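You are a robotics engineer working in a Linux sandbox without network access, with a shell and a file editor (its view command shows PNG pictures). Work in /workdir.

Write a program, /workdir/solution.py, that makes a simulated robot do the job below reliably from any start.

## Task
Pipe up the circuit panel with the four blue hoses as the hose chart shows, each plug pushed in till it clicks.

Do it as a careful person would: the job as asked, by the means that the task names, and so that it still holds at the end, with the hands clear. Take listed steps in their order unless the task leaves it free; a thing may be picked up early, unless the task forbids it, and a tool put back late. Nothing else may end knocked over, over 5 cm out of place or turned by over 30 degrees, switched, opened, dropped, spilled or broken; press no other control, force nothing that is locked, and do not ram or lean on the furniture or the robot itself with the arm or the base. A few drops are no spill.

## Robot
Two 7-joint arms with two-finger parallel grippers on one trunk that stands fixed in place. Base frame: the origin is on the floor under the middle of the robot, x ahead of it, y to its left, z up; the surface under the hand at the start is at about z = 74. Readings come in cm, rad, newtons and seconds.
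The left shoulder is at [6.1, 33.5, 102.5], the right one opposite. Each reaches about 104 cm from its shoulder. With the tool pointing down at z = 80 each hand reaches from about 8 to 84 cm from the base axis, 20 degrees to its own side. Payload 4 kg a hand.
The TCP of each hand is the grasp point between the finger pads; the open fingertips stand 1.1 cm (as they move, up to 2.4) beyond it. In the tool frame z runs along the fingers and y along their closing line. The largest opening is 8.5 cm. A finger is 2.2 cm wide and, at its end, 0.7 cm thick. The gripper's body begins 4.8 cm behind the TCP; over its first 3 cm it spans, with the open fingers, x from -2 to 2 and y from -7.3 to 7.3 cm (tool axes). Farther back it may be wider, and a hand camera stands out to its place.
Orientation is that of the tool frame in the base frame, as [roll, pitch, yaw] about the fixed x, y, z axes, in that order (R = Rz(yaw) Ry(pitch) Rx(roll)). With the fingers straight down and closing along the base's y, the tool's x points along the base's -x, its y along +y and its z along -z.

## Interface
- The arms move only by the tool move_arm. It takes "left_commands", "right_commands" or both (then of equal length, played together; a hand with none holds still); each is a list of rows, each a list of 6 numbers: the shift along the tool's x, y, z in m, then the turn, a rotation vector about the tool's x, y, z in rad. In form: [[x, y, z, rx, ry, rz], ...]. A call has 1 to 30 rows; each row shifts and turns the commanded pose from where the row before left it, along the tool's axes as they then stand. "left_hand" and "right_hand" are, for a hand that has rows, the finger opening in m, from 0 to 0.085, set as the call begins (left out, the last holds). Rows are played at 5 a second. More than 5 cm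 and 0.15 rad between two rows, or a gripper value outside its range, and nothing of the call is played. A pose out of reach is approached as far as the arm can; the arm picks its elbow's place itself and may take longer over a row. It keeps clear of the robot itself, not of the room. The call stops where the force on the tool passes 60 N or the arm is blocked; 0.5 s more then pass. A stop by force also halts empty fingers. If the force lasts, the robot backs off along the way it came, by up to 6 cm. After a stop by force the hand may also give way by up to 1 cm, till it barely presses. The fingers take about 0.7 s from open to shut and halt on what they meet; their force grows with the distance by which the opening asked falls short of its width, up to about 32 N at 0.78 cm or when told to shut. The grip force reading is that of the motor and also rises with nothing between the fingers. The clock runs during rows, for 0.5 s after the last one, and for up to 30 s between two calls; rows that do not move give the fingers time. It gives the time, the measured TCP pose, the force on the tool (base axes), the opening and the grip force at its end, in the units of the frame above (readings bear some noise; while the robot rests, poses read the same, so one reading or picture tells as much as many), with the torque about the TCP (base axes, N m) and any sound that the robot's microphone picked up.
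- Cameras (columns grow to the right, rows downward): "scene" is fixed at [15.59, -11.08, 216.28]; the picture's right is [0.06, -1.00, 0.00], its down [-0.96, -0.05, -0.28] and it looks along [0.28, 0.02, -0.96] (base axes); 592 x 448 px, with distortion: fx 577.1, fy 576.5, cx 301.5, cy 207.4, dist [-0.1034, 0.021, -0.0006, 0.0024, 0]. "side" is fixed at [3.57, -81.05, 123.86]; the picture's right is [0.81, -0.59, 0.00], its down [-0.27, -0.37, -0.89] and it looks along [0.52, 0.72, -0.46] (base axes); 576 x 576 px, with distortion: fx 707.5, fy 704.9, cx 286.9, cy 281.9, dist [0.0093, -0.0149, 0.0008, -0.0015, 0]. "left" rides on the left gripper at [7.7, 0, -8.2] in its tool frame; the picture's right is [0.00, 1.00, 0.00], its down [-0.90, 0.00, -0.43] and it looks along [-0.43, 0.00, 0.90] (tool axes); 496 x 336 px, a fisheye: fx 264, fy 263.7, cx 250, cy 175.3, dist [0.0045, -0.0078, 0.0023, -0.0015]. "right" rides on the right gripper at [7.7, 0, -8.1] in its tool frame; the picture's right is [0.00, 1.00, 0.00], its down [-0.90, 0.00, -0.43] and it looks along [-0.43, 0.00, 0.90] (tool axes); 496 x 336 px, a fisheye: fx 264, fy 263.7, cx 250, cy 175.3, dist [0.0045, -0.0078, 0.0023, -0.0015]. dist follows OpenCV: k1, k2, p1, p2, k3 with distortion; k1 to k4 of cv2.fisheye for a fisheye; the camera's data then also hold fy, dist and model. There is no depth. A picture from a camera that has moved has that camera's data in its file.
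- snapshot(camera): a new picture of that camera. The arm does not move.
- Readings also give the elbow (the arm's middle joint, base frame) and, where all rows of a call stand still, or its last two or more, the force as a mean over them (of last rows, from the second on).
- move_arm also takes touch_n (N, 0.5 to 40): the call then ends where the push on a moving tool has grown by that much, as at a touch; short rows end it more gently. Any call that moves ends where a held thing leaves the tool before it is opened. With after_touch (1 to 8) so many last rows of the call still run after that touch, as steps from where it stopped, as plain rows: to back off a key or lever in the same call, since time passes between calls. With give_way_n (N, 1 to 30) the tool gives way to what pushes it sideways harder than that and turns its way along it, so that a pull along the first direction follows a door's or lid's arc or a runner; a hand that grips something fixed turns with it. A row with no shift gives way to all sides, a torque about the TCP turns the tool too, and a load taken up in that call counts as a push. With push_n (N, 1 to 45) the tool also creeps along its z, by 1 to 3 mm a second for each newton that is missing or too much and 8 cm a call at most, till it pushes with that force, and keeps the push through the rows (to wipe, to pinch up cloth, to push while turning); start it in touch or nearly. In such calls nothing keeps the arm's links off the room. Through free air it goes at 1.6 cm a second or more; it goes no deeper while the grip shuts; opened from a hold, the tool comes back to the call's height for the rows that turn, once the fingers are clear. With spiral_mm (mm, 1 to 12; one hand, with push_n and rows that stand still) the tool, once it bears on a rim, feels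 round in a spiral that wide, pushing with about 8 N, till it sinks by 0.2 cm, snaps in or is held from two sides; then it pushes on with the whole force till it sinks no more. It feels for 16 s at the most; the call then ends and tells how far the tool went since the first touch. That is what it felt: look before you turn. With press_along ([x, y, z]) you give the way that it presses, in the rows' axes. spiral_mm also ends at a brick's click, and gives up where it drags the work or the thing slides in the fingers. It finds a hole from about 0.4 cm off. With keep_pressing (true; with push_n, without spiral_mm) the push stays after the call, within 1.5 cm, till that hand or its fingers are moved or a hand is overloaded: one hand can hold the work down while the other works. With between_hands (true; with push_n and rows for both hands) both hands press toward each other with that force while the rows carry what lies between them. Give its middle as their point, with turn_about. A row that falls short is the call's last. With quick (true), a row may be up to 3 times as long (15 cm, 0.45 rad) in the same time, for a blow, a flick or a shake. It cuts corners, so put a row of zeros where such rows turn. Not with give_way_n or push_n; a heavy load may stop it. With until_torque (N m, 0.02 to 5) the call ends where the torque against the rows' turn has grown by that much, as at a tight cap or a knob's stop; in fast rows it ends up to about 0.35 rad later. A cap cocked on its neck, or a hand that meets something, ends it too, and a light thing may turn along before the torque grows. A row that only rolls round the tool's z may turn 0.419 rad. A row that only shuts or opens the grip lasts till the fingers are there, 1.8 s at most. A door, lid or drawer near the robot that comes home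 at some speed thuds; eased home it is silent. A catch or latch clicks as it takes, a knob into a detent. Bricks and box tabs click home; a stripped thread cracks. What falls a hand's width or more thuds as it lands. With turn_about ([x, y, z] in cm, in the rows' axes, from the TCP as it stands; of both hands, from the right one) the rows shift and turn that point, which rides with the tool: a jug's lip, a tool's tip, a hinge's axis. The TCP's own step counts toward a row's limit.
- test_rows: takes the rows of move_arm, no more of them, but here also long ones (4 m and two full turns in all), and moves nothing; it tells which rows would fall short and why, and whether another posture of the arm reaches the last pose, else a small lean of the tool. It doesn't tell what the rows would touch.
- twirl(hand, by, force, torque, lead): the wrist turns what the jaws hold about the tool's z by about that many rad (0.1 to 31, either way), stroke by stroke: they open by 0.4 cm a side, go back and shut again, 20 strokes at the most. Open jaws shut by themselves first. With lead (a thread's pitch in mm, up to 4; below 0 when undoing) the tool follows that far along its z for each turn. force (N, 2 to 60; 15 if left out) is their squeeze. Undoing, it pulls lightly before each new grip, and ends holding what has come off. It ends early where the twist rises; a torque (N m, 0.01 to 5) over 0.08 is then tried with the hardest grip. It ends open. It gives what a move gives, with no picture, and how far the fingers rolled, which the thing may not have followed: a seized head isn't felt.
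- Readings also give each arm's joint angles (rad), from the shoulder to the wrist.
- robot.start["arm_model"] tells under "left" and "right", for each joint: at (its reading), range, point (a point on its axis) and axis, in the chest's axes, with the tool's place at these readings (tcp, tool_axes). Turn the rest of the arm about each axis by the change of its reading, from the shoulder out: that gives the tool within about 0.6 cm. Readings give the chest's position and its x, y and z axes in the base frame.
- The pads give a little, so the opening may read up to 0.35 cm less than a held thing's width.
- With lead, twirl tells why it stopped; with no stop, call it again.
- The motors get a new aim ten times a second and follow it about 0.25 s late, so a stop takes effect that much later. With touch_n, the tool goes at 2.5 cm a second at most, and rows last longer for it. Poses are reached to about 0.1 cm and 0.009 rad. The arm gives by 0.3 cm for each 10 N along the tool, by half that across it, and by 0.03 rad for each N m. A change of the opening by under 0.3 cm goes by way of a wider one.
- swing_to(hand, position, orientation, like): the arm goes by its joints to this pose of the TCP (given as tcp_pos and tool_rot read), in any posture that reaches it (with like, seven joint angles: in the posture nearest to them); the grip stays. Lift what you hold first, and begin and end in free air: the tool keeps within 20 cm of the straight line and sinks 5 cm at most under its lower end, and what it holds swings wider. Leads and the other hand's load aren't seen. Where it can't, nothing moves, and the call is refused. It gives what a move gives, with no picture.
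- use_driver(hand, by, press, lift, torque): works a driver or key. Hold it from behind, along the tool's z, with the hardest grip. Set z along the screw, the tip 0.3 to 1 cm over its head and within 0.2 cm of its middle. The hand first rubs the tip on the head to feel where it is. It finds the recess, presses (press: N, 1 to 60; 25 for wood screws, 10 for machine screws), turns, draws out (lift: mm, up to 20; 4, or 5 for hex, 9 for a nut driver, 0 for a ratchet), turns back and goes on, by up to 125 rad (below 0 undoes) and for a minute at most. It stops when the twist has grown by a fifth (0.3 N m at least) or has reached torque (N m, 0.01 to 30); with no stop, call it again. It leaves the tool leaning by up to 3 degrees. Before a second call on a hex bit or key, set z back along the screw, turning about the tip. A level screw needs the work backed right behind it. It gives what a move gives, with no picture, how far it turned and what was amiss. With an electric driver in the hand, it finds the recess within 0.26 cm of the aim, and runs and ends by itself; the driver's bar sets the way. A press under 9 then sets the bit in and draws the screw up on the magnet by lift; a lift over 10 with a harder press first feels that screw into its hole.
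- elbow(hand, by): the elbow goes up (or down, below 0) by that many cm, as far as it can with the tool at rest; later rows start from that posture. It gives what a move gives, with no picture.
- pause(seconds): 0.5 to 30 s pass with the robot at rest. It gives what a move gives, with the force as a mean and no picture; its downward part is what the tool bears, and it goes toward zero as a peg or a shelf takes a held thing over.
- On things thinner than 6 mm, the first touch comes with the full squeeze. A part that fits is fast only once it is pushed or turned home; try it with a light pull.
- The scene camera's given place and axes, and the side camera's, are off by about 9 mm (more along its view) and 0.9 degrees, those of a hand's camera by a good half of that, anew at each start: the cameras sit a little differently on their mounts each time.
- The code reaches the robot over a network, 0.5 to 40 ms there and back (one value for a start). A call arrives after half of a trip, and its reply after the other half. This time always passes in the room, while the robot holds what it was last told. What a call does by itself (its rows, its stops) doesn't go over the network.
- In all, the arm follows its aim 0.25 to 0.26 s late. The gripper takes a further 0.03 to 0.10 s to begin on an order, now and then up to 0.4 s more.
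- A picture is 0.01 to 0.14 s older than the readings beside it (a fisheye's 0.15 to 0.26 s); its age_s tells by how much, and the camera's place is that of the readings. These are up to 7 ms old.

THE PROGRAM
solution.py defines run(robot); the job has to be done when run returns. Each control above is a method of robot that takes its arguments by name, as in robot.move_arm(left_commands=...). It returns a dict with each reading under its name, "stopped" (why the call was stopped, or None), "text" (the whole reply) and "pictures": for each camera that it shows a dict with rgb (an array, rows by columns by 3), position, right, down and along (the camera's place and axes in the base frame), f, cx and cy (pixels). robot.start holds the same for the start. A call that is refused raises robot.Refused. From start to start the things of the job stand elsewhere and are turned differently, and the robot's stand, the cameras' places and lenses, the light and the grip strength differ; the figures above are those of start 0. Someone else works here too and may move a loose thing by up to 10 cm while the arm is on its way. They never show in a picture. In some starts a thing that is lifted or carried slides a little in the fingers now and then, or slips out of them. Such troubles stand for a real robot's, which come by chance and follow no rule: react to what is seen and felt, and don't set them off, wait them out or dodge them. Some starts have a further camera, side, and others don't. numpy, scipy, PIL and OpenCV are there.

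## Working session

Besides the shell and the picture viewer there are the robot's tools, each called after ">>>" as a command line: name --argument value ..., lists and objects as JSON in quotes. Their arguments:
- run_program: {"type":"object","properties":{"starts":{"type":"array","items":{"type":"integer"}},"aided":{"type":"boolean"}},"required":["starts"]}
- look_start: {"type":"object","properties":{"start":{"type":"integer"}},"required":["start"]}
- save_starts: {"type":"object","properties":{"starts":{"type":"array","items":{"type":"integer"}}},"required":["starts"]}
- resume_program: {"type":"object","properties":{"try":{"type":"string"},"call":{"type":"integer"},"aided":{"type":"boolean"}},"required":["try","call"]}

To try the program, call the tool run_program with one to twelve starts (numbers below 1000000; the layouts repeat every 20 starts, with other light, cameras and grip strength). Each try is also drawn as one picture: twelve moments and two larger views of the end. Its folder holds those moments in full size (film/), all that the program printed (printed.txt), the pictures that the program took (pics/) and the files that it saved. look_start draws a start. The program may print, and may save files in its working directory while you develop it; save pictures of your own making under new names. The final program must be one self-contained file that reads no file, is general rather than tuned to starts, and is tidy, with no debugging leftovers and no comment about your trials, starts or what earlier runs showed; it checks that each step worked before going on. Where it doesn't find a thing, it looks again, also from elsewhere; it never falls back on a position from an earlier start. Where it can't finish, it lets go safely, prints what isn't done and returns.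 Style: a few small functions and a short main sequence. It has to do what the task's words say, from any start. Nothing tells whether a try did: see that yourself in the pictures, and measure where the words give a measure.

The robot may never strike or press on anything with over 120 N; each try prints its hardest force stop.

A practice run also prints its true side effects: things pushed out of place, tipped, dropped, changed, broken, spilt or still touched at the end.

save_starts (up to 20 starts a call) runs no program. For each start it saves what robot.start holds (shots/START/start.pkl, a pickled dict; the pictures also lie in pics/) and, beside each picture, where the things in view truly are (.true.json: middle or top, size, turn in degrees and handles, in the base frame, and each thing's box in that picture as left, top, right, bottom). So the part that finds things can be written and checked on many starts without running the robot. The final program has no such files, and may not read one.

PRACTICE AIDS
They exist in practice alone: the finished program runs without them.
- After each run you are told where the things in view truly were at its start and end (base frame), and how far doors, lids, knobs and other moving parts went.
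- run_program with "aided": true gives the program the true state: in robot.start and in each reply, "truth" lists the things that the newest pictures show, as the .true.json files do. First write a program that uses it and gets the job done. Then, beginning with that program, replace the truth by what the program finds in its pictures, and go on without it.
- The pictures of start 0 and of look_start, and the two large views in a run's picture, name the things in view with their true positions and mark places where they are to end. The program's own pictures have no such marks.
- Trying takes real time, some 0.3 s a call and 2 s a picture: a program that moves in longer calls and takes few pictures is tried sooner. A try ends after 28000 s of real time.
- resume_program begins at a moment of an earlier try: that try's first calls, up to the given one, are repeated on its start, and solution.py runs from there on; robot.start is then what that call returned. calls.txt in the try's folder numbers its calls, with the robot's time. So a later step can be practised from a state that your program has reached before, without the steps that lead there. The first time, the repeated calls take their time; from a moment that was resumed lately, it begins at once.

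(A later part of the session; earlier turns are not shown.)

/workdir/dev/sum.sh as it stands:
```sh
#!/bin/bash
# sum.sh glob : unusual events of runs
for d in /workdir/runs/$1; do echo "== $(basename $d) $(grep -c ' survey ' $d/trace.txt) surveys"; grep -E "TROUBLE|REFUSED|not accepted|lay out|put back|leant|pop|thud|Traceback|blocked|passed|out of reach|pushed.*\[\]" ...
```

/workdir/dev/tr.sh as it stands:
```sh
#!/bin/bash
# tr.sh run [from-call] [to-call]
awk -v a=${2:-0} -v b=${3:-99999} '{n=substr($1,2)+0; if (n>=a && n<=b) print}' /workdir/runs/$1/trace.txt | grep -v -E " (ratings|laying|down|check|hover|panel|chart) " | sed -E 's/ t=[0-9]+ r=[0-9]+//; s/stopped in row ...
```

>>> run_program --starts '[42,43,44,45,46,50,72,74,55,58,76,99]'

```text
start 42: the program ran to its end; ended at 754 s after 260 calls; force stops 0; side effects: none; picture: runs/019_start42/film.png
truly, at the start (base frame, cm): air hose middle [54.8, 42.4, 74.3]; hose plug middle [42.5, 46.9, 74.6], turned -100.0 degrees; hose plug middle [41.7, 42.2, 74.6], turned -100.0 degrees; air hose middle [34.2, 28.5, 74.3]; hose plug middle [27.5, 24.2, 74.6], turned -116.0 degrees; hose plug middle [25.4, 19.9, 74.6], turned -116.0 degrees; air hose middle [52.5, -35.2, 74.3]; hose plug middle [42.6, -26.5, 74.7], turned -121.0 degrees; hose plug middle [40.1, -30.6, 74.6], turned -121.0 degrees; air hose middle [36.4, -23.4, 74.9]; hose plug middle [23.8, -23.8, 74.6], turned -79.0 degrees; hose plug middle [24.7, -28.5, 74.6], turned -79.0 degrees; hose chart middle [72.8, -1.4, 87.3], turned -102.0 degrees
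truly, at the end (base frame, cm): air hose middle [41.6, 13.9, 80.9]; hose plug middle [37.1, 8.2, 81.0], turned 96.0 degrees; hose plug middle [47.8, 18.5, 81.4], turned -29.0 degrees; air hose middle [44.2, 7.8, 79.7]; hose plug middle [48.1, 6.4, 82.1], turned 55.0 degrees; hose plug middle [37.1, 3.2, 81.0], turned 158.0 degrees; air hose middle [43.4, -14.7, 81.4]; hose plug middle [37.1, -15.8, 80.4], turned -113.0 degrees; hose plug middle [48.1, -6.5, 82.0], turned -148.0 degrees; air hose middle [38.5, -11.2, 80.7]; hose plug middle [37.1, -1.8, 81.0], turned -8.0 degrees; hose plug middle [37.1, -9.8, 80.4], turned -166.0 degrees; orange t-shirt middle [45.2, -75.9, 78.0]
FRONT to OUT is done.
B to IN is done.
REAR to A is done.
AIR to P is done.
sim 754 real 1222 cpu 92

start 43: the program ran to its end; ended at 726 s after 260 calls; force stops 0; side effects: none; picture: runs/019_start43/film.png
truly, at the start (base frame, cm): air hose middle [56.2, 31.4, 74.3]; hose plug middle [45.4, 38.8, 74.6], turned -114.0 degrees; hose plug middle [43.4, 34.4, 74.6], turned -113.0 degrees; air hose middle [42.8, 21.5, 74.3]; hose plug middle [31.1, 23.2, 74.6], turned -107.0 degrees; hose plug middle [29.7, 18.6, 74.6], turned -107.0 degrees; air hose middle [46.6, -28.0, 74.3]; hose plug middle [33.2, -27.3, 74.6], turned -74.0 degrees; hose plug middle [34.4, -31.9, 74.6], turned -74.0 degrees; air hose middle [45.2, -45.3, 74.3]; hose plug middle [32.9, -40.6, 74.6], turned -100.0 degrees; hose plug middle [32.1, -45.4, 74.6], turned -100.0 degrees
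truly, at the end (base frame, cm): air hose middle [52.7, 3.7, 86.6]; hose plug middle [52.8, 13.5, 81.5], turned -63.0 degrees; hose plug middle [42.1, 3.2, 81.0], turned -67.0 degrees; air hose middle [49.0, -0.6, 82.1]; hose plug middle [53.2, 1.5, 82.1], turned -90.0 degrees; hose plug middle [42.1, -1.8, 81.0], turned -157.0 degrees; air hose middle [36.5, -12.8, 80.8]; hose plug middle [42.1, -6.8, 81.0], turned -6.0 degrees; hose plug middle [42.1, -14.8, 80.4], turned -131.0 degrees; air hose middle [52.6, -20.5, 82.0]; hose plug middle [42.1, -20.8, 80.4], turned -127.0 degrees; hose plug middle [53.1, -11.5, 82.0], turned -148.0 degrees
FRONT to OUT is done.
B to IN is done.
REAR to A is done.
AIR to P is done.
sim 726 real 1192 cpu 78

start 44: the program ran to its end; ended at 734 s after 258 calls; force stops 0; side effects: none; picture: runs/019_start44/film.png
truly, at the start (base frame, cm): air hose middle [49.4, 43.9, 74.3]; hose plug middle [36.5, 46.6, 74.6], turned -91.0 degrees; hose plug middle [36.4, 41.8, 74.6], turned -91.0 degrees; air hose middle [50.7, 32.6, 74.3]; hose plug middle [38.2, 36.5, 74.6], turned -97.0 degrees; hose plug middle [37.6, 31.7, 74.6], turned -97.0 degrees; air hose middle [49.6, -24.5, 74.3]; hose plug middle [36.7, -27.9, 74.6], turned -58.0 degrees; hose plug middle [39.2, -32.0, 74.7], turned -58.0 degrees; air hose middle [35.8, -32.9, 74.3]; hose plug middle [25.3, -24.4, 74.6], turned -98.0 degrees; hose plug middle [24.6, -29.1, 74.6], turned -98.0 degrees; hose chart middle [75.4, -0.6, 87.3], turned -92.0 degrees
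truly, at the end (base frame, cm): air hose middle [44.5, 10.7, 82.7]; hose plug middle [47.8, 18.6, 81.4], turned 7.0 degrees; hose plug middle [37.1, 8.2, 81.0], turned -178.0 degrees; air hose middle [45.3, 10.5, 82.0]; hose plug middle [48.1, 6.5, 82.0], turned -43.0 degrees; hose plug middle [37.1, 3.2, 81.0], turned -68.0 degrees; air hose middle [40.3, -4.6, 80.3]; hose plug middle [37.1, -1.8, 81.0], turned -52.0 degrees; hose plug middle [37.1, -9.8, 80.4], turned -134.0 degrees; air hose middle [40.2, -10.8, 83.4]; hose plug middle [37.1, -15.8, 80.4], turned -22.0 degrees; hose plug middle [48.1, -6.5, 82.0], turned -136.0 degrees; orange t-shirt middle [45.2, -75.9, 78.0]
truly, parts that move: light switch rocker turns from -7 (shut) to 7 (open) degrees: 7 at the start, 7 to 7 on the way, 7 at the end
B to IN is done.
REAR to A is done.
FRONT to OUT is done.
AIR to P is done.
sim 734 real 1334 cpu 95

start 45: the program ran to its end; ended at 722 s after 260 calls; force stops 0; side effects: none; picture: runs/019_start45/film.png
truly, at the start (base frame, cm): air hose middle [39.0, 39.3, 74.3]; hose plug middle [28.1, 46.7, 74.6], turned -114.0 degrees; hose plug middle [26.2, 42.3, 74.6], turned -114.0 degrees; air hose middle [32.4, 27.5, 74.3]; hose plug middle [24.1, 19.8, 74.6], turned -62.0 degrees; hose plug middle [26.4, 15.5, 74.6], turned -62.0 degrees; air hose middle [53.6, -24.8, 74.3]; hose plug middle [40.6, -26.4, 74.6], turned -72.0 degrees; hose plug middle [42.0, -30.9, 74.6], turned -72.0 degrees; air hose middle [45.1, -36.0, 74.3]; hose plug middle [32.1, -34.3, 74.6], turned -87.0 degrees; hose plug middle [32.4, -39.1, 74.6], turned -87.0 degrees; hose chart middle [71.6, -3.8, 87.3], turned -72.0 degrees; light switch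 rocker middle [88.5, 42.0, 114.3], turned to 7.0 degrees (shut -7.0, open 7.0)
truly, at the end (base frame, cm): air hose middle [42.3, 15.4, 82.0]; hose plug middle [37.1, 8.2, 81.0], turned 158.0 degrees; hose plug middle [47.8, 18.5, 81.4], turned -33.0 degrees; air hose middle [42.2, -0.1, 81.2]; hose plug middle [37.1, 3.2, 81.0], turned 167.0 degrees; hose plug middle [48.1, 6.5, 82.0], turned -25.0 degrees; air hose middle [34.8, -9.2, 79.9]; hose plug middle [37.1, -9.8, 80.4], turned -66.0 degrees; hose plug middle [37.1, -1.8, 81.0], turned -118.0 degrees; air hose middle [38.9, -11.8, 81.7]; hose plug middle [37.1, -15.8, 80.4], turned -68.0 degrees; hose plug middle [48.1, -6.5, 82.0], turned -158.0 degrees; orange t-shirt middle [45.2, -75.9, 78.0]
truly, parts that move: light switch rocker turns from -7 (shut) to 7 (open) degrees: 7 at the start, 7 to 7 on the way, 7 at the end
AIR to P is done.
B to IN is done.
REAR to A is done.
FRONT to OUT is done.
sim 722 real 1306 cpu 82

start 46: the program ran to its end; ended at 731 s after 258 calls; force stops 0; side effects: none; picture: runs/019_start46/film.png
truly, at the start (base frame, cm): air hose middle [55.3, 45.4, 74.3]; hose plug middle [42.2, 46.4, 74.6], turned -84.0 degrees; hose plug middle [42.7, 41.6, 74.6], turned -84.0 degrees; air hose middle [54.0, 29.4, 74.3]; hose plug middle [41.7, 32.2, 74.6], turned -101.0 degrees; hose plug middle [40.7, 27.5, 74.6], turned -101.0 degrees; air hose middle [47.2, -34.7, 74.3]; hose plug middle [37.5, -25.8, 74.6], turned -122.0 degrees; hose plug middle [35.0, -29.8, 74.6], turned -122.0 degrees; air hose middle [44.4, -47.8, 74.3]; hose plug middle [34.0, -39.8, 74.6], turned -117.0 degrees; hose plug middle [31.9, -44.1, 74.6], turned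 -117.0 degrees; hose chart middle [68.6, -6.0, 87.3], turned -82.0 degrees; light switch rocker middle [88.5, 42.0, 114.3], turned to 7.0 degrees (shut -7.0, open 7.0)
truly, at the end (base frame, cm): air hose middle [39.5, 14.3, 81.0]; hose plug middle [47.8, 18.5, 81.4], turned -30.0 degrees; hose plug middle [37.1, 8.2, 81.0], turned -67.0 degrees; air hose middle [38.4, 3.2, 82.7]; hose plug middle [48.1, 6.5, 82.0], turned -43.0 degrees; hose plug middle [37.1, 3.2, 81.0], turned -157.0 degrees; air hose middle [40.7, -3.7, 80.2]; hose plug middle [37.1, -1.8, 81.0], turned -52.0 degrees; hose plug middle [37.1, -9.8, 80.4], turned -137.0 degrees; air hose middle [43.1, -13.9, 81.3]; hose plug middle [37.1, -15.8, 80.4], turned -112.0 degrees; hose plug middle [48.1, -6.5, 82.0], turned -137.0 degrees; orange t-shirt middle [45.2, -75.9, 78.0]
truly, parts that move: light switch rocker turns from -7 (shut) to 7 (open) degrees: 7 at the start, 7 to 7 on the way, 7 at the end
B to IN is done.
REAR to A is done.
AIR to P is done.
FRONT to OUT is done.
sim 731 real 1311 cpu 93

start 50: the program ran to its end; ended at 814 s after 287 calls; force stops 0; side effects: none; picture: runs/019_start50/film.png
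truly, at the start (base frame, cm): air hose middle [44.2, 50.2, 74.3]; hose plug middle [31.2, 48.7, 74.6], turned -73.0 degrees; hose plug middle [32.6, 44.1, 74.6], turned -73.0 degrees; air hose middle [39.3, 32.1, 74.3]; hose plug middle [26.6, 35.1, 74.6], turned -96.0 degrees; hose plug middle [26.1, 30.3, 74.6], turned -96.0 degrees; air hose middle [37.4, -18.0, 74.3]; hose plug middle [24.0, -18.9, 74.6], turned -57.0 degrees; hose plug middle [26.6, -22.9, 74.6], turned -57.0 degrees; air hose middle [41.8, -43.8, 74.3]; hose plug middle [32.3, -34.7, 74.6], turned -123.0 degrees; hose plug middle [29.7, -38.7, 74.6], turned -123.0 degrees; hose chart middle [67.9, -2.3, 87.3], turned -104.0 degrees
truly, at the end (base frame, cm): air hose middle [41.4, 23.6, 84.3]; hose plug middle [47.8, 23.5, 81.4], turned -29.0 degrees; hose plug middle [37.1, 13.2, 81.0], turned -111.0 degrees; air hose middle [39.0, 8.0, 83.2]; hose plug middle [48.1, 11.5, 82.0], turned -63.0 degrees; hose plug middle [37.1, 8.2, 81.0], turned -158.0 degrees; air hose middle [40.0, -1.1, 81.6]; hose plug middle [37.1, 3.2, 81.0], turned 23.0 degrees; hose plug middle [37.1, -4.8, 80.4], turned -3.0 degrees; air hose middle [48.0, -4.9, 81.0]; hose plug middle [37.1, -10.8, 80.4], turned 157.0 degrees; hose plug middle [48.1, -1.5, 82.1], turned -50.0 degrees; orange t-shirt middle [45.2, -70.9, 78.0]
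FRONT to OUT is done.
B to IN is done.
REAR to A is done.
AIR to P is done.
sim 814 real 1445 cpu 96

start 72: the program ran to its end; ended at 834 s after 303 calls; force stops 0; side effects: none; picture: runs/019_start72/film.png
truly, at the start (base frame, cm): air hose middle [48.1, 58.0, 74.3]; hose plug middle [35.3, 54.7, 74.6], turned -65.0 degrees; hose plug middle [37.3, 50.4, 74.6], turned -65.0 degrees; air hose middle [41.1, 36.8, 74.3]; hose plug middle [30.6, 35.3, 74.6], turned -103.0 degrees; hose plug middle [29.4, 30.6, 74.6], turned -103.0 degrees; air hose middle [61.0, -22.9, 74.3]; hose plug middle [49.5, -16.5, 74.6], turned -108.0 degrees; hose plug middle [48.0, -21.1, 74.6], turned -108.0 degrees; air hose middle [50.9, -27.3, 74.3]; hose plug middle [37.4, -27.0, 74.6], turned -60.0 degrees; hose plug middle [39.9, -31.2, 74.6], turned -60.0 degrees
truly, at the end (base frame, cm): air hose middle [51.0, 19.1, 81.4]; hose plug middle [42.1, 13.2, 81.0], turned 157.0 degrees; hose plug middle [53.1, 16.5, 82.0], turned -81.0 degrees; air hose middle [48.8, 23.4, 81.9]; hose plug middle [52.8, 28.5, 81.4], turned -149.0 degrees; hose plug middle [42.1, 18.2, 81.0], turned 26.0 degrees; air hose middle [49.4, 6.3, 81.8]; hose plug middle [42.1, 0.2, 80.4], turned -23.0 degrees; hose plug middle [42.1, 8.2, 81.0], turned -88.0 degrees; air hose middle [52.0, -6.1, 81.0]; hose plug middle [53.1, 3.5, 82.0], turned -132.0 degrees; hose plug middle [42.1, -5.8, 80.4], turned -6.0 degrees; orange t-shirt middle [50.2, -65.9, 78.0]
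truly, parts that move: light switch rocker turns from -7 (shut) to 7 (open) degrees: 7 at the start, 7 to 7 on the way, 7 at the end
REAR to A is done.
AIR to P is done.
B to IN is done.
FRONT to OUT is done.
sim 834 real 1279 cpu 88

start 74: the program ran to its end; ended at 905 s after 307 calls; force stops 0; side effects: none; picture: runs/019_start74/film.png
truly, at the start (base frame, cm): air hose middle [40.8, 33.5, 74.3]; hose plug middle [28.4, 37.8, 74.6], turned -99.0 degrees; hose plug middle [27.6, 33.1, 74.6], turned -99.0 degrees; air hose middle [31.0, 21.8, 74.3]; hose plug middle [27.3, 15.6, 74.6], turned -101.0 degrees; hose plug middle [26.3, 10.9, 74.6], turned -101.0 degrees; air hose middle [37.9, -28.4, 74.3]; hose plug middle [24.4, -28.8, 74.6], turned -68.0 degrees; hose plug middle [26.2, -33.3, 74.6], turned -68.0 degrees; air hose middle [42.1, -54.6, 74.3]; hose plug middle [33.3, -44.9, 74.6], turned -127.0 degrees; hose plug middle [30.4, -48.7, 74.6], turned -127.0 degrees; light switch rocker middle [88.6, 37.0, 114.3], turned to 7.0 degrees (shut -7.0, open 7.0); hose chart middle [72.7, -7.5, 87.3], turned -84.0 degrees
truly, at the end (base frame, cm): air hose middle [46.3, 14.5, 84.7]; hose plug middle [47.8, 13.5, 81.4], turned -31.0 degrees; hose plug middle [37.2, 3.3, 81.2], turned -81.0 degrees; air hose middle [39.7, 7.3, 81.0]; hose plug middle [37.1, -1.8, 81.0], turned -98.0 degrees; hose plug middle [48.1, 1.5, 82.0], turned -89.0 degrees; air hose middle [41.3, -13.4, 81.0]; hose plug middle [37.1, -14.8, 80.4], turned -66.0 degrees; hose plug middle [37.1, -6.8, 81.0], turned -138.0 degrees; air hose middle [42.1, -19.3, 81.4]; hose plug middle [37.1, -20.8, 80.4], turned -68.0 degrees; hose plug middle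 [48.1, -11.5, 82.0], turned -141.0 degrees
truly, parts that move: light switch rocker turns from -7 (shut) to 7 (open) degrees: 7 at the start, 7 to 7 on the way, 7 at the end
FRONT to OUT is done.
B to IN is done.
REAR to A is done.
AIR to P is done.
sim 905 real 1446 cpu 112

start 55: the program ran to its end; ended at 711 s after 259 calls; force stops 0; side effects: none; picture: runs/019_start55/film.png
truly, at the start (base frame, cm): air hose middle [46.2, 45.7, 74.3]; hose plug middle [34.2, 40.1, 74.6], turned -54.0 degrees; hose plug middle [37.0, 36.2, 74.6], turned -54.0 degrees; air hose middle [49.5, 27.2, 74.3]; hose plug middle [36.7, 30.0, 74.6], turned -92.0 degrees; hose plug middle [36.5, 25.2, 74.6], turned -92.0 degrees; air hose middle [51.2, -28.7, 74.9]; hose plug middle [38.1, -28.4, 74.6], turned -79.0 degrees; hose plug middle [39.1, -33.1, 74.6], turned -79.0 degrees; air hose middle [45.6, -35.0, 74.3]; hose plug middle [33.5, -40.0, 74.6], turned -57.0 degrees; hose plug middle [36.1, -44.0, 74.6], turned -57.0 degrees
truly, at the end (base frame, cm): air hose middle [52.5, 4.4, 88.4]; hose plug middle [52.8, 13.5, 81.4], turned -44.0 degrees; hose plug middle [42.1, 3.2, 81.0], turned -68.0 degrees; air hose middle [51.0, 4.2, 81.4]; hose plug middle [42.1, -1.8, 81.0], turned 157.0 degrees; hose plug middle [53.2, 1.5, 82.1], turned -67.0 degrees; air hose middle [52.2, -20.2, 81.0]; hose plug middle [42.1, -20.8, 80.4], turned -127.0 degrees; hose plug middle [53.1, -11.5, 82.0], turned -122.0 degrees; air hose middle [49.7, -11.1, 82.2]; hose plug middle [42.1, -14.8, 80.4], turned -129.0 degrees; hose plug middle [42.1, -6.8, 81.0], turned -135.0 degrees
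truly, parts that move: light switch rocker turns from -7 (shut) to 7 (open) degrees: 7 at the start, 7 to 7 on the way, 7 at the end
FRONT to OUT is done.
B to IN is done.
REAR to A is done.
AIR to P is done.
sim 711 real 1178 cpu 75

start 58: the program ran to its end; ended at 717 s after 258 calls; force stops 0; side effects: none; picture: runs/019_start58/film.png
truly, at the start (base frame, cm): air hose middle [54.9, 38.3, 74.3]; hose plug middle [42.0, 40.5, 74.6], turned -89.0 degrees; hose plug middle [42.0, 35.7, 74.6], turned -89.0 degrees; air hose middle [47.3, 29.7, 74.3]; hose plug middle [34.5, 32.7, 74.6], turned -93.0 degrees; hose plug middle [34.3, 27.9, 74.6], turned -93.0 degrees; air hose middle [38.5, -17.2, 76.2]; hose plug middle [26.0, -17.5, 74.6], turned -76.0 degrees; hose plug middle [27.1, -22.2, 74.6], turned -76.0 degrees; air hose middle [38.5, -27.4, 74.3]; hose plug middle [25.4, -28.3, 74.6], turned -75.0 degrees; hose plug middle [26.6, -33.0, 74.6], turned -75.0 degrees; hose chart middle [68.5, 0.0, 87.3], turned -101.0 degrees
truly, at the end (base frame, cm): air hose middle [47.8, 9.3, 87.6]; hose plug middle [47.8, 18.5, 81.4], turned -40.0 degrees; hose plug middle [37.1, 8.2, 81.0], turned -126.0 degrees; air hose middle [39.7, 4.0, 81.9]; hose plug middle [48.1, 6.5, 82.0], turned -46.0 degrees; hose plug middle [37.1, 3.2, 81.0], turned -69.0 degrees; air hose middle [40.5, -11.9, 80.5]; hose plug middle [37.1, -1.8, 81.0], turned 3.0 degrees; hose plug middle [37.1, -9.8, 80.4], turned -152.0 degrees; air hose middle [47.7, -15.6, 81.9]; hose plug middle [37.1, -15.7, 80.4], turned -157.0 degrees; hose plug middle [48.1, -6.5, 82.0], turned -149.0 degrees; orange t-shirt middle [45.2, -75.9, 78.0]
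FRONT to OUT is done.
B to IN is done.
REAR to A is done.
AIR to P is done.
sim 717 real 1235 cpu 83

start 76: the program ran to its end; ended at 1560 s after 539 calls; force stops 0; side effects: none; picture: runs/019_start76/film.png
truly, at the start (base frame, cm): air hose middle [55.0, 35.4, 74.3]; hose plug middle [41.9, 37.2, 74.6], turned -87.0 degrees; hose plug middle [42.2, 32.4, 74.6], turned -87.0 degrees; air hose middle [44.8, 26.3, 74.3]; hose plug middle [32.0, 29.1, 74.6], turned -91.0 degrees; hose plug middle [31.9, 24.3, 74.6], turned -91.0 degrees; air hose middle [42.3, -20.5, 76.1]; hose plug middle [30.1, -23.7, 74.6], turned -62.0 degrees; hose plug middle [32.4, -27.9, 74.6], turned -62.0 degrees; air hose middle [53.2, -38.2, 74.3]; hose plug middle [40.6, -41.8, 74.6], turned -64.0 degrees; hose plug middle [42.7, -46.1, 74.6], turned -64.0 degrees; hose chart middle [79.5, -11.8, 87.3], turned -97.0 degrees
truly, at the end (base frame, cm): air hose middle [43.1, 1.1, 81.7]; hose plug middle [53.1, 1.5, 82.0], turned -25.0 degrees; hose plug middle [42.1, -1.8, 81.0], turned -142.0 degrees; air hose middle [43.0, 3.0, 82.8]; hose plug middle [52.7, 13.5, 81.5], turned -23.0 degrees; hose plug middle [42.1, 3.2, 81.1], turned -110.0 degrees; air hose middle [28.7, -9.8, 72.3]; hose plug middle [25.4, -10.7, 51.8], turned -21.0 degrees; hose plug middle [42.1, -6.8, 81.3], turned -156.0 degrees; air hose middle [52.9, -20.1, 81.8]; hose plug middle [42.1, -20.8, 80.4], turned -127.0 degrees; hose plug middle [53.1, -11.5, 82.0], turned -143.0 degrees
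truly, parts that move: light switch rocker turns from -7 (shut) to 7 (open) degrees: 7 at the start, 7 to 7 on the way, 7 at the end
FRONT to OUT is done.
B to IN is NOT done: no plug in IN.
REAR to A is done.
AIR to P is done.
sim 1560 real 2375 cpu 206

start 99: the program ran to its end; ended at 736 s after 258 calls; force stops 0; side effects: none; picture: runs/019_start99/film.png
truly, at the start (base frame, cm): air hose middle [55.0, 44.9, 74.3]; hose plug middle [43.7, 51.7, 74.6], turned -111.0 degrees; hose plug middle [42.0, 47.2, 74.6], turned -111.0 degrees; air hose middle [45.3, 41.3, 74.3]; hose plug middle [32.0, 43.6, 74.6], turned -69.0 degrees; hose plug middle [33.8, 39.1, 74.6], turned -69.0 degrees; air hose middle [47.5, -23.5, 74.3]; hose plug middle [36.7, -16.1, 74.6], turned -114.0 degrees; hose plug middle [34.7, -20.5, 74.6], turned -115.0 degrees; air hose middle [40.2, -19.8, 74.4]; hose plug middle [30.2, -12.1, 74.6], turned -114.0 degrees; hose plug middle [27.1, -16.0, 74.6], turned -113.0 degrees; hose chart middle [69.8, 1.8, 87.3], turned -100.0 degrees
truly, at the end (base frame, cm): air hose middle [42.5, 24.9, 80.9]; hose plug middle [37.1, 18.2, 81.0], turned 113.0 degrees; hose plug middle [47.8, 28.5, 81.4], turned -30.0 degrees; air hose middle [46.3, 17.6, 81.1]; hose plug middle [48.1, 16.5, 82.0], turned -30.0 degrees; hose plug middle [37.1, 13.2, 81.0], turned -23.0 degrees; air hose middle [47.6, -4.1, 81.4]; hose plug middle [48.1, 3.5, 82.0], turned -120.0 degrees; hose plug middle [37.1, -5.8, 80.4], turned 69.0 degrees; air hose middle [44.9, 6.7, 82.5]; hose plug middle [37.1, 0.2, 80.4], turned -112.0 degrees; hose plug middle [37.1, 8.2, 81.0], turned -62.0 degrees; orange t-shirt middle [45.2, -65.9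, 78.0]; shirt basket middle [45.0, -65.5, 76.5], turned -90.0 degrees
B to IN is done.
REAR to A is done.
FRONT to OUT is done.
AIR to P is done.
sim 736 real 1217 cpu 85
```

```bash
cd /workdir && ls runs | tail -15 && wc -l src/*.py
```

```text
016_start56
017_start56
018_start56
019_start42
019_start43
019_start44
019_start45
019_start46
019_start50
019_start55
019_start58
019_start72
019_start74
019_start76
019_start99
  285 src/a_base.py
   94 src/b_panel.py
   47 src/c_chart.py
  158 src/d_hoses.py
  213 src/e_plan.py
  290 src/f_act.py
  213 src/g_main.py
 1300 total
```

```bash
cd /workdir && dev/sum.sh '019*' | cut -c1-170 | head -120
```

```text
== 019_start42 9 surveys
== 019_start43 9 surveys
#58 swing_to REFUSED it found no way there; nothing moved
== 019_start44 9 surveys
== 019_start45 9 surveys
#154 swing_to REFUSED it found no way there; nothing moved
== 019_start46 9 surveys
== 019_start50 10 surveys
#41 swing_to REFUSED it found no way there; nothing moved
#41 not accepted right [-1.89 0.72 -2.42 1.37 0.22 1.85 0.6 ]
#72 > move_arm the held thing left the tool
#72 TROUBLE the plug was lost or caught on the way
== 019_start55 9 surveys
== 019_start58 9 surveys
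== 019_start72 11 surveys
#70 > move_arm the held thing left the tool
#70 TROUBLE the plug was lost or caught on the way
#180 TROUBLE the plug was lost or caught on the way
== 019_start74 11 surveys
#154 swing_to REFUSED it found no way there; nothing moved
#154 not accepted left [-1.87 0.71 -2.51 1.42 0.21 1.8 0.48]
#155 swing_to REFUSED it found no way there; nothing moved
#155 not accepted left [-1.94 0.73 -2.7 1.5 0.29 1.76 0.14]
#156 swing_to REFUSED it found no way there; nothing moved
#156 not accepted left [-2.11 0.61 -2.43 1.42 0.05 1.79 0.73]
#157 swing_to REFUSED it found no way there; nothing moved
#157 not accepted left [-1.96 0.69 -2.5 1.43 0.28 1.75 0.35]
#158 swing_to REFUSED it found no way there; nothing moved
#158 not accepted left [-1.83 0.67 -2.31 1.33 0.22 1.82 0.66]
#159 swing_to REFUSED it found no way there; nothing moved
#159 not accepted left [-2.2 0.59 -2.43 1.43 0.1 1.71 0.6 ]
#182 lay out left 9.88 [ 5.26 29.1 0.55 148.76 0 ] [ 11.74 24.26 0.65 128 0 ] False
#200 lay out left 3.34 [10.76 28.56 0.65 52.25 0 ] [-11.95 15.48 0.65 112 0 ] True
== 019_start76 28 surveys
#89 > move_arm ['heard: pop']
#93 > swing_to ['heard: thud']
#162 > move_arm the held thing left the tool
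#162 TROUBLE the plug was lost or caught on the way
#180 TROUBLE the plug was lost or caught on the way
#198 TROUBLE the plug was lost or caught on the way
#251 pushed [ 0.12 0.01 -0.17] [] 7.1
#340 lay out right 12.75 [ -1.34 -13.05 6.2 125.84 0 ] [ 0.85 -29.36 0.65 312 0 ] False
#345 TROUBLE the fingers missed
#356 lay out right 13.5 [ -0.58 -14.36 6.2 112.57 0 ] [ 0.84 -28.99 0.65 312 0 ] False
#361 TROUBLE the fingers missed
#372 lay out right 11.41 [ -1.45 -13.07 6.2 123.95 0 ] [ -9.13 17.6 0.65 112 0 ] False
#377 TROUBLE the fingers missed
#388 lay out right 11.92 [ -0.44 -15.67 4.4 91.34 0 ] [ -8.99 17.25 0.65 112 0 ] False
#393 TROUBLE the fingers missed
#404 lay out right 14.54 [ -0.61 -14.39 6.2 107.6 0 ] [ 0.84 -28.99 0.65 312 0 ] False
#409 TROUBLE the fingers missed
#420 lay out right 13.2 [ -1.36 -13.13 6.2 123.85 0 ] [ -9.13 17.6 0.65 112 0 ] False
#425 TROUBLE the fingers missed
#436 lay out right 13.27 [ -2.18 -21.07 4.4 46.19 0 ] [ -8.99 17.25 0.65 112 0 ] False
#463 lay out left 5.26 [ 3.63 14.93 6.81 102.21 0 ] [ -9.43 -21.33 0.65 280 0 ] False
#520 lay out left 6.53 [ 7.61 13.96 11.3 31.5 0 ] [ -8.68 -20.04 0.65 280 0 ] False
== 019_start99 9 surveys
```

```bash
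cd /workdir && W=170 dev/tr.sh 019_start76 25 200
```

```text
#31 survey right 0 [-1,-40,206,0]0 [1,-44,206,0]0 [-9,-26,208,0]2 [-12,-22,209,0]2 [-10,26,178,0]4 [-10,31,182,0]4 [1,34,182,0]6 [0,39,183,0]6
#33 lift 4.31 [ -9.47 -25.93 0.65 207.81 0. ] 22
#38 width 1.29 2.3
#39 width 1.29 20.8
#42 lay B [ 12.28 -30.17 0.65 296. 0. ] 5.52 120.0 top 120 [ 0.8 0.3 0.45 0.99 0.54 1.75 -1.29]
#46 held 0.1 0.05 0.88 1.26
#49 pushed [-0.01 0.17 -0.59] ['heard: snap'] 4.6
#61 survey right 1 [-1,-40,206,0]0 [1,-44,206,0]0 [13,-30,261,0]B [-10,26,177,0]3
#63 second right 1.9 270.0 38 [-0.01 0.58 -0.35 1.33 0.43 1.4 1.01]
#68 width 1.2 0.5
#69 width 1.2 19.9
#72 held 0.13 -2.63 0.7 1.2
#75 pushed [-0.02 -0.09 -0.27] ['heard: snap'] 4.3
#78 > move_arm the force on the tool changed by as much as was asked
#78 SNAG 110 [ 0.07 -4.87 5.87] [ 1.5 3.1 -1.1]
#81 > move_arm the force on the tool changed by as much as was asked
#81 SNAG 60 [-0.24 -4.58 6.5 ] [ 0. 3.8 -1.1]
#83 > move_arm the force on the tool changed by as much as was asked
#83 SNAG -170 [-0.36 -4.48 6.91] [-0.2 4. -1.5]
#86 > move_arm the force on the tool changed by as much as was asked
#86 SNAG -110 [-0.2 -4.83 7.48] [-0.4 2.6 -1.9]
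#89 > move_arm ['heard: pop']
#93 > swing_to ['heard: thud']
#96 survey right 1 [-1,-40,207,0]0 [1,-44,207,0]0 [-10,26,179,0]2 [0,34,181,0]3 [-10,31,182,0]2 ?[-3,-11]B
#98 lift 6.14 [ 0.92 -44. 0.65 206.94 0. ] 38
#103 width 1.28 2.7
#104 width 1.28 22.7
#107 lay FRONT [ 12.09 -40.68 0.65 272. 0. ] 1.24 135.0 top 135 [ 0.41 0.15 0.52 1.02 0.17 1.69 -0.65]
#111 held 0.11 1.83 0.84 1.28
#114 pushed [-0.11 0.12 -0.97] ['heard: snap'] 5.4
#126 survey right 2 [12,-39,257,0]FRONT [-4,-10,139,-28]B [-10,26,176,0]2
#128 second right 0.57 255.0 38 [-0.5 0.71 -0.98 1.36 0.78 1.54 0.84]
#133 width 1.25 0.1
#134 width 1.22 21.0
#137 held -0.11 -0.11 0.93 1.22
#140 pushed [ 0.04 -0.14 -0.82] ['heard: snap'] 6.0
#153 survey left 3 [-10,31,178,0]0 [0,34,182,0]1 [-10,26,179,0]0 [0,39,183,0]1 [-4,-10,136,-23]B
#155 lift 4.88 [ -9.77 30.79 0.65 178.46 0. ] 38
#160 width 1.26 3.1
#161 width 1.26 21.3
#162 > move_arm the held thing left the tool
#162 TROUBLE the plug was lost or caught on the way
#171 survey left 3 [0,34,182,0]0 [-10,26,178,0]1 [0,39,182,0]0 [-10,29,192,0]1 [-4,-10,138,-27]B
#173 lift 6.23 [ 0.48 34.18 0.65 182.34 0. ] 38
#178 width 1.27 2.0
#179 width 1.27 28.1
#180 > move_arm the held thing left the tool
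#180 TROUBLE the plug was lost or caught on the way
#189 survey left 3 [1,35,176,0]0 [-10,26,178,0]1 [0,39,182,0]0 [-10,29,192,0]1 [-4,-10,136,-25]B
#191 lift 6.21 [ 0.31 38.93 0.65 182.06 0. ] 38
#196 width 1.27 1.6
#197 width 1.27 27.8
#198 > move_arm the held thing left the tool
#198 TROUBLE the plug was lost or caught on the way
```

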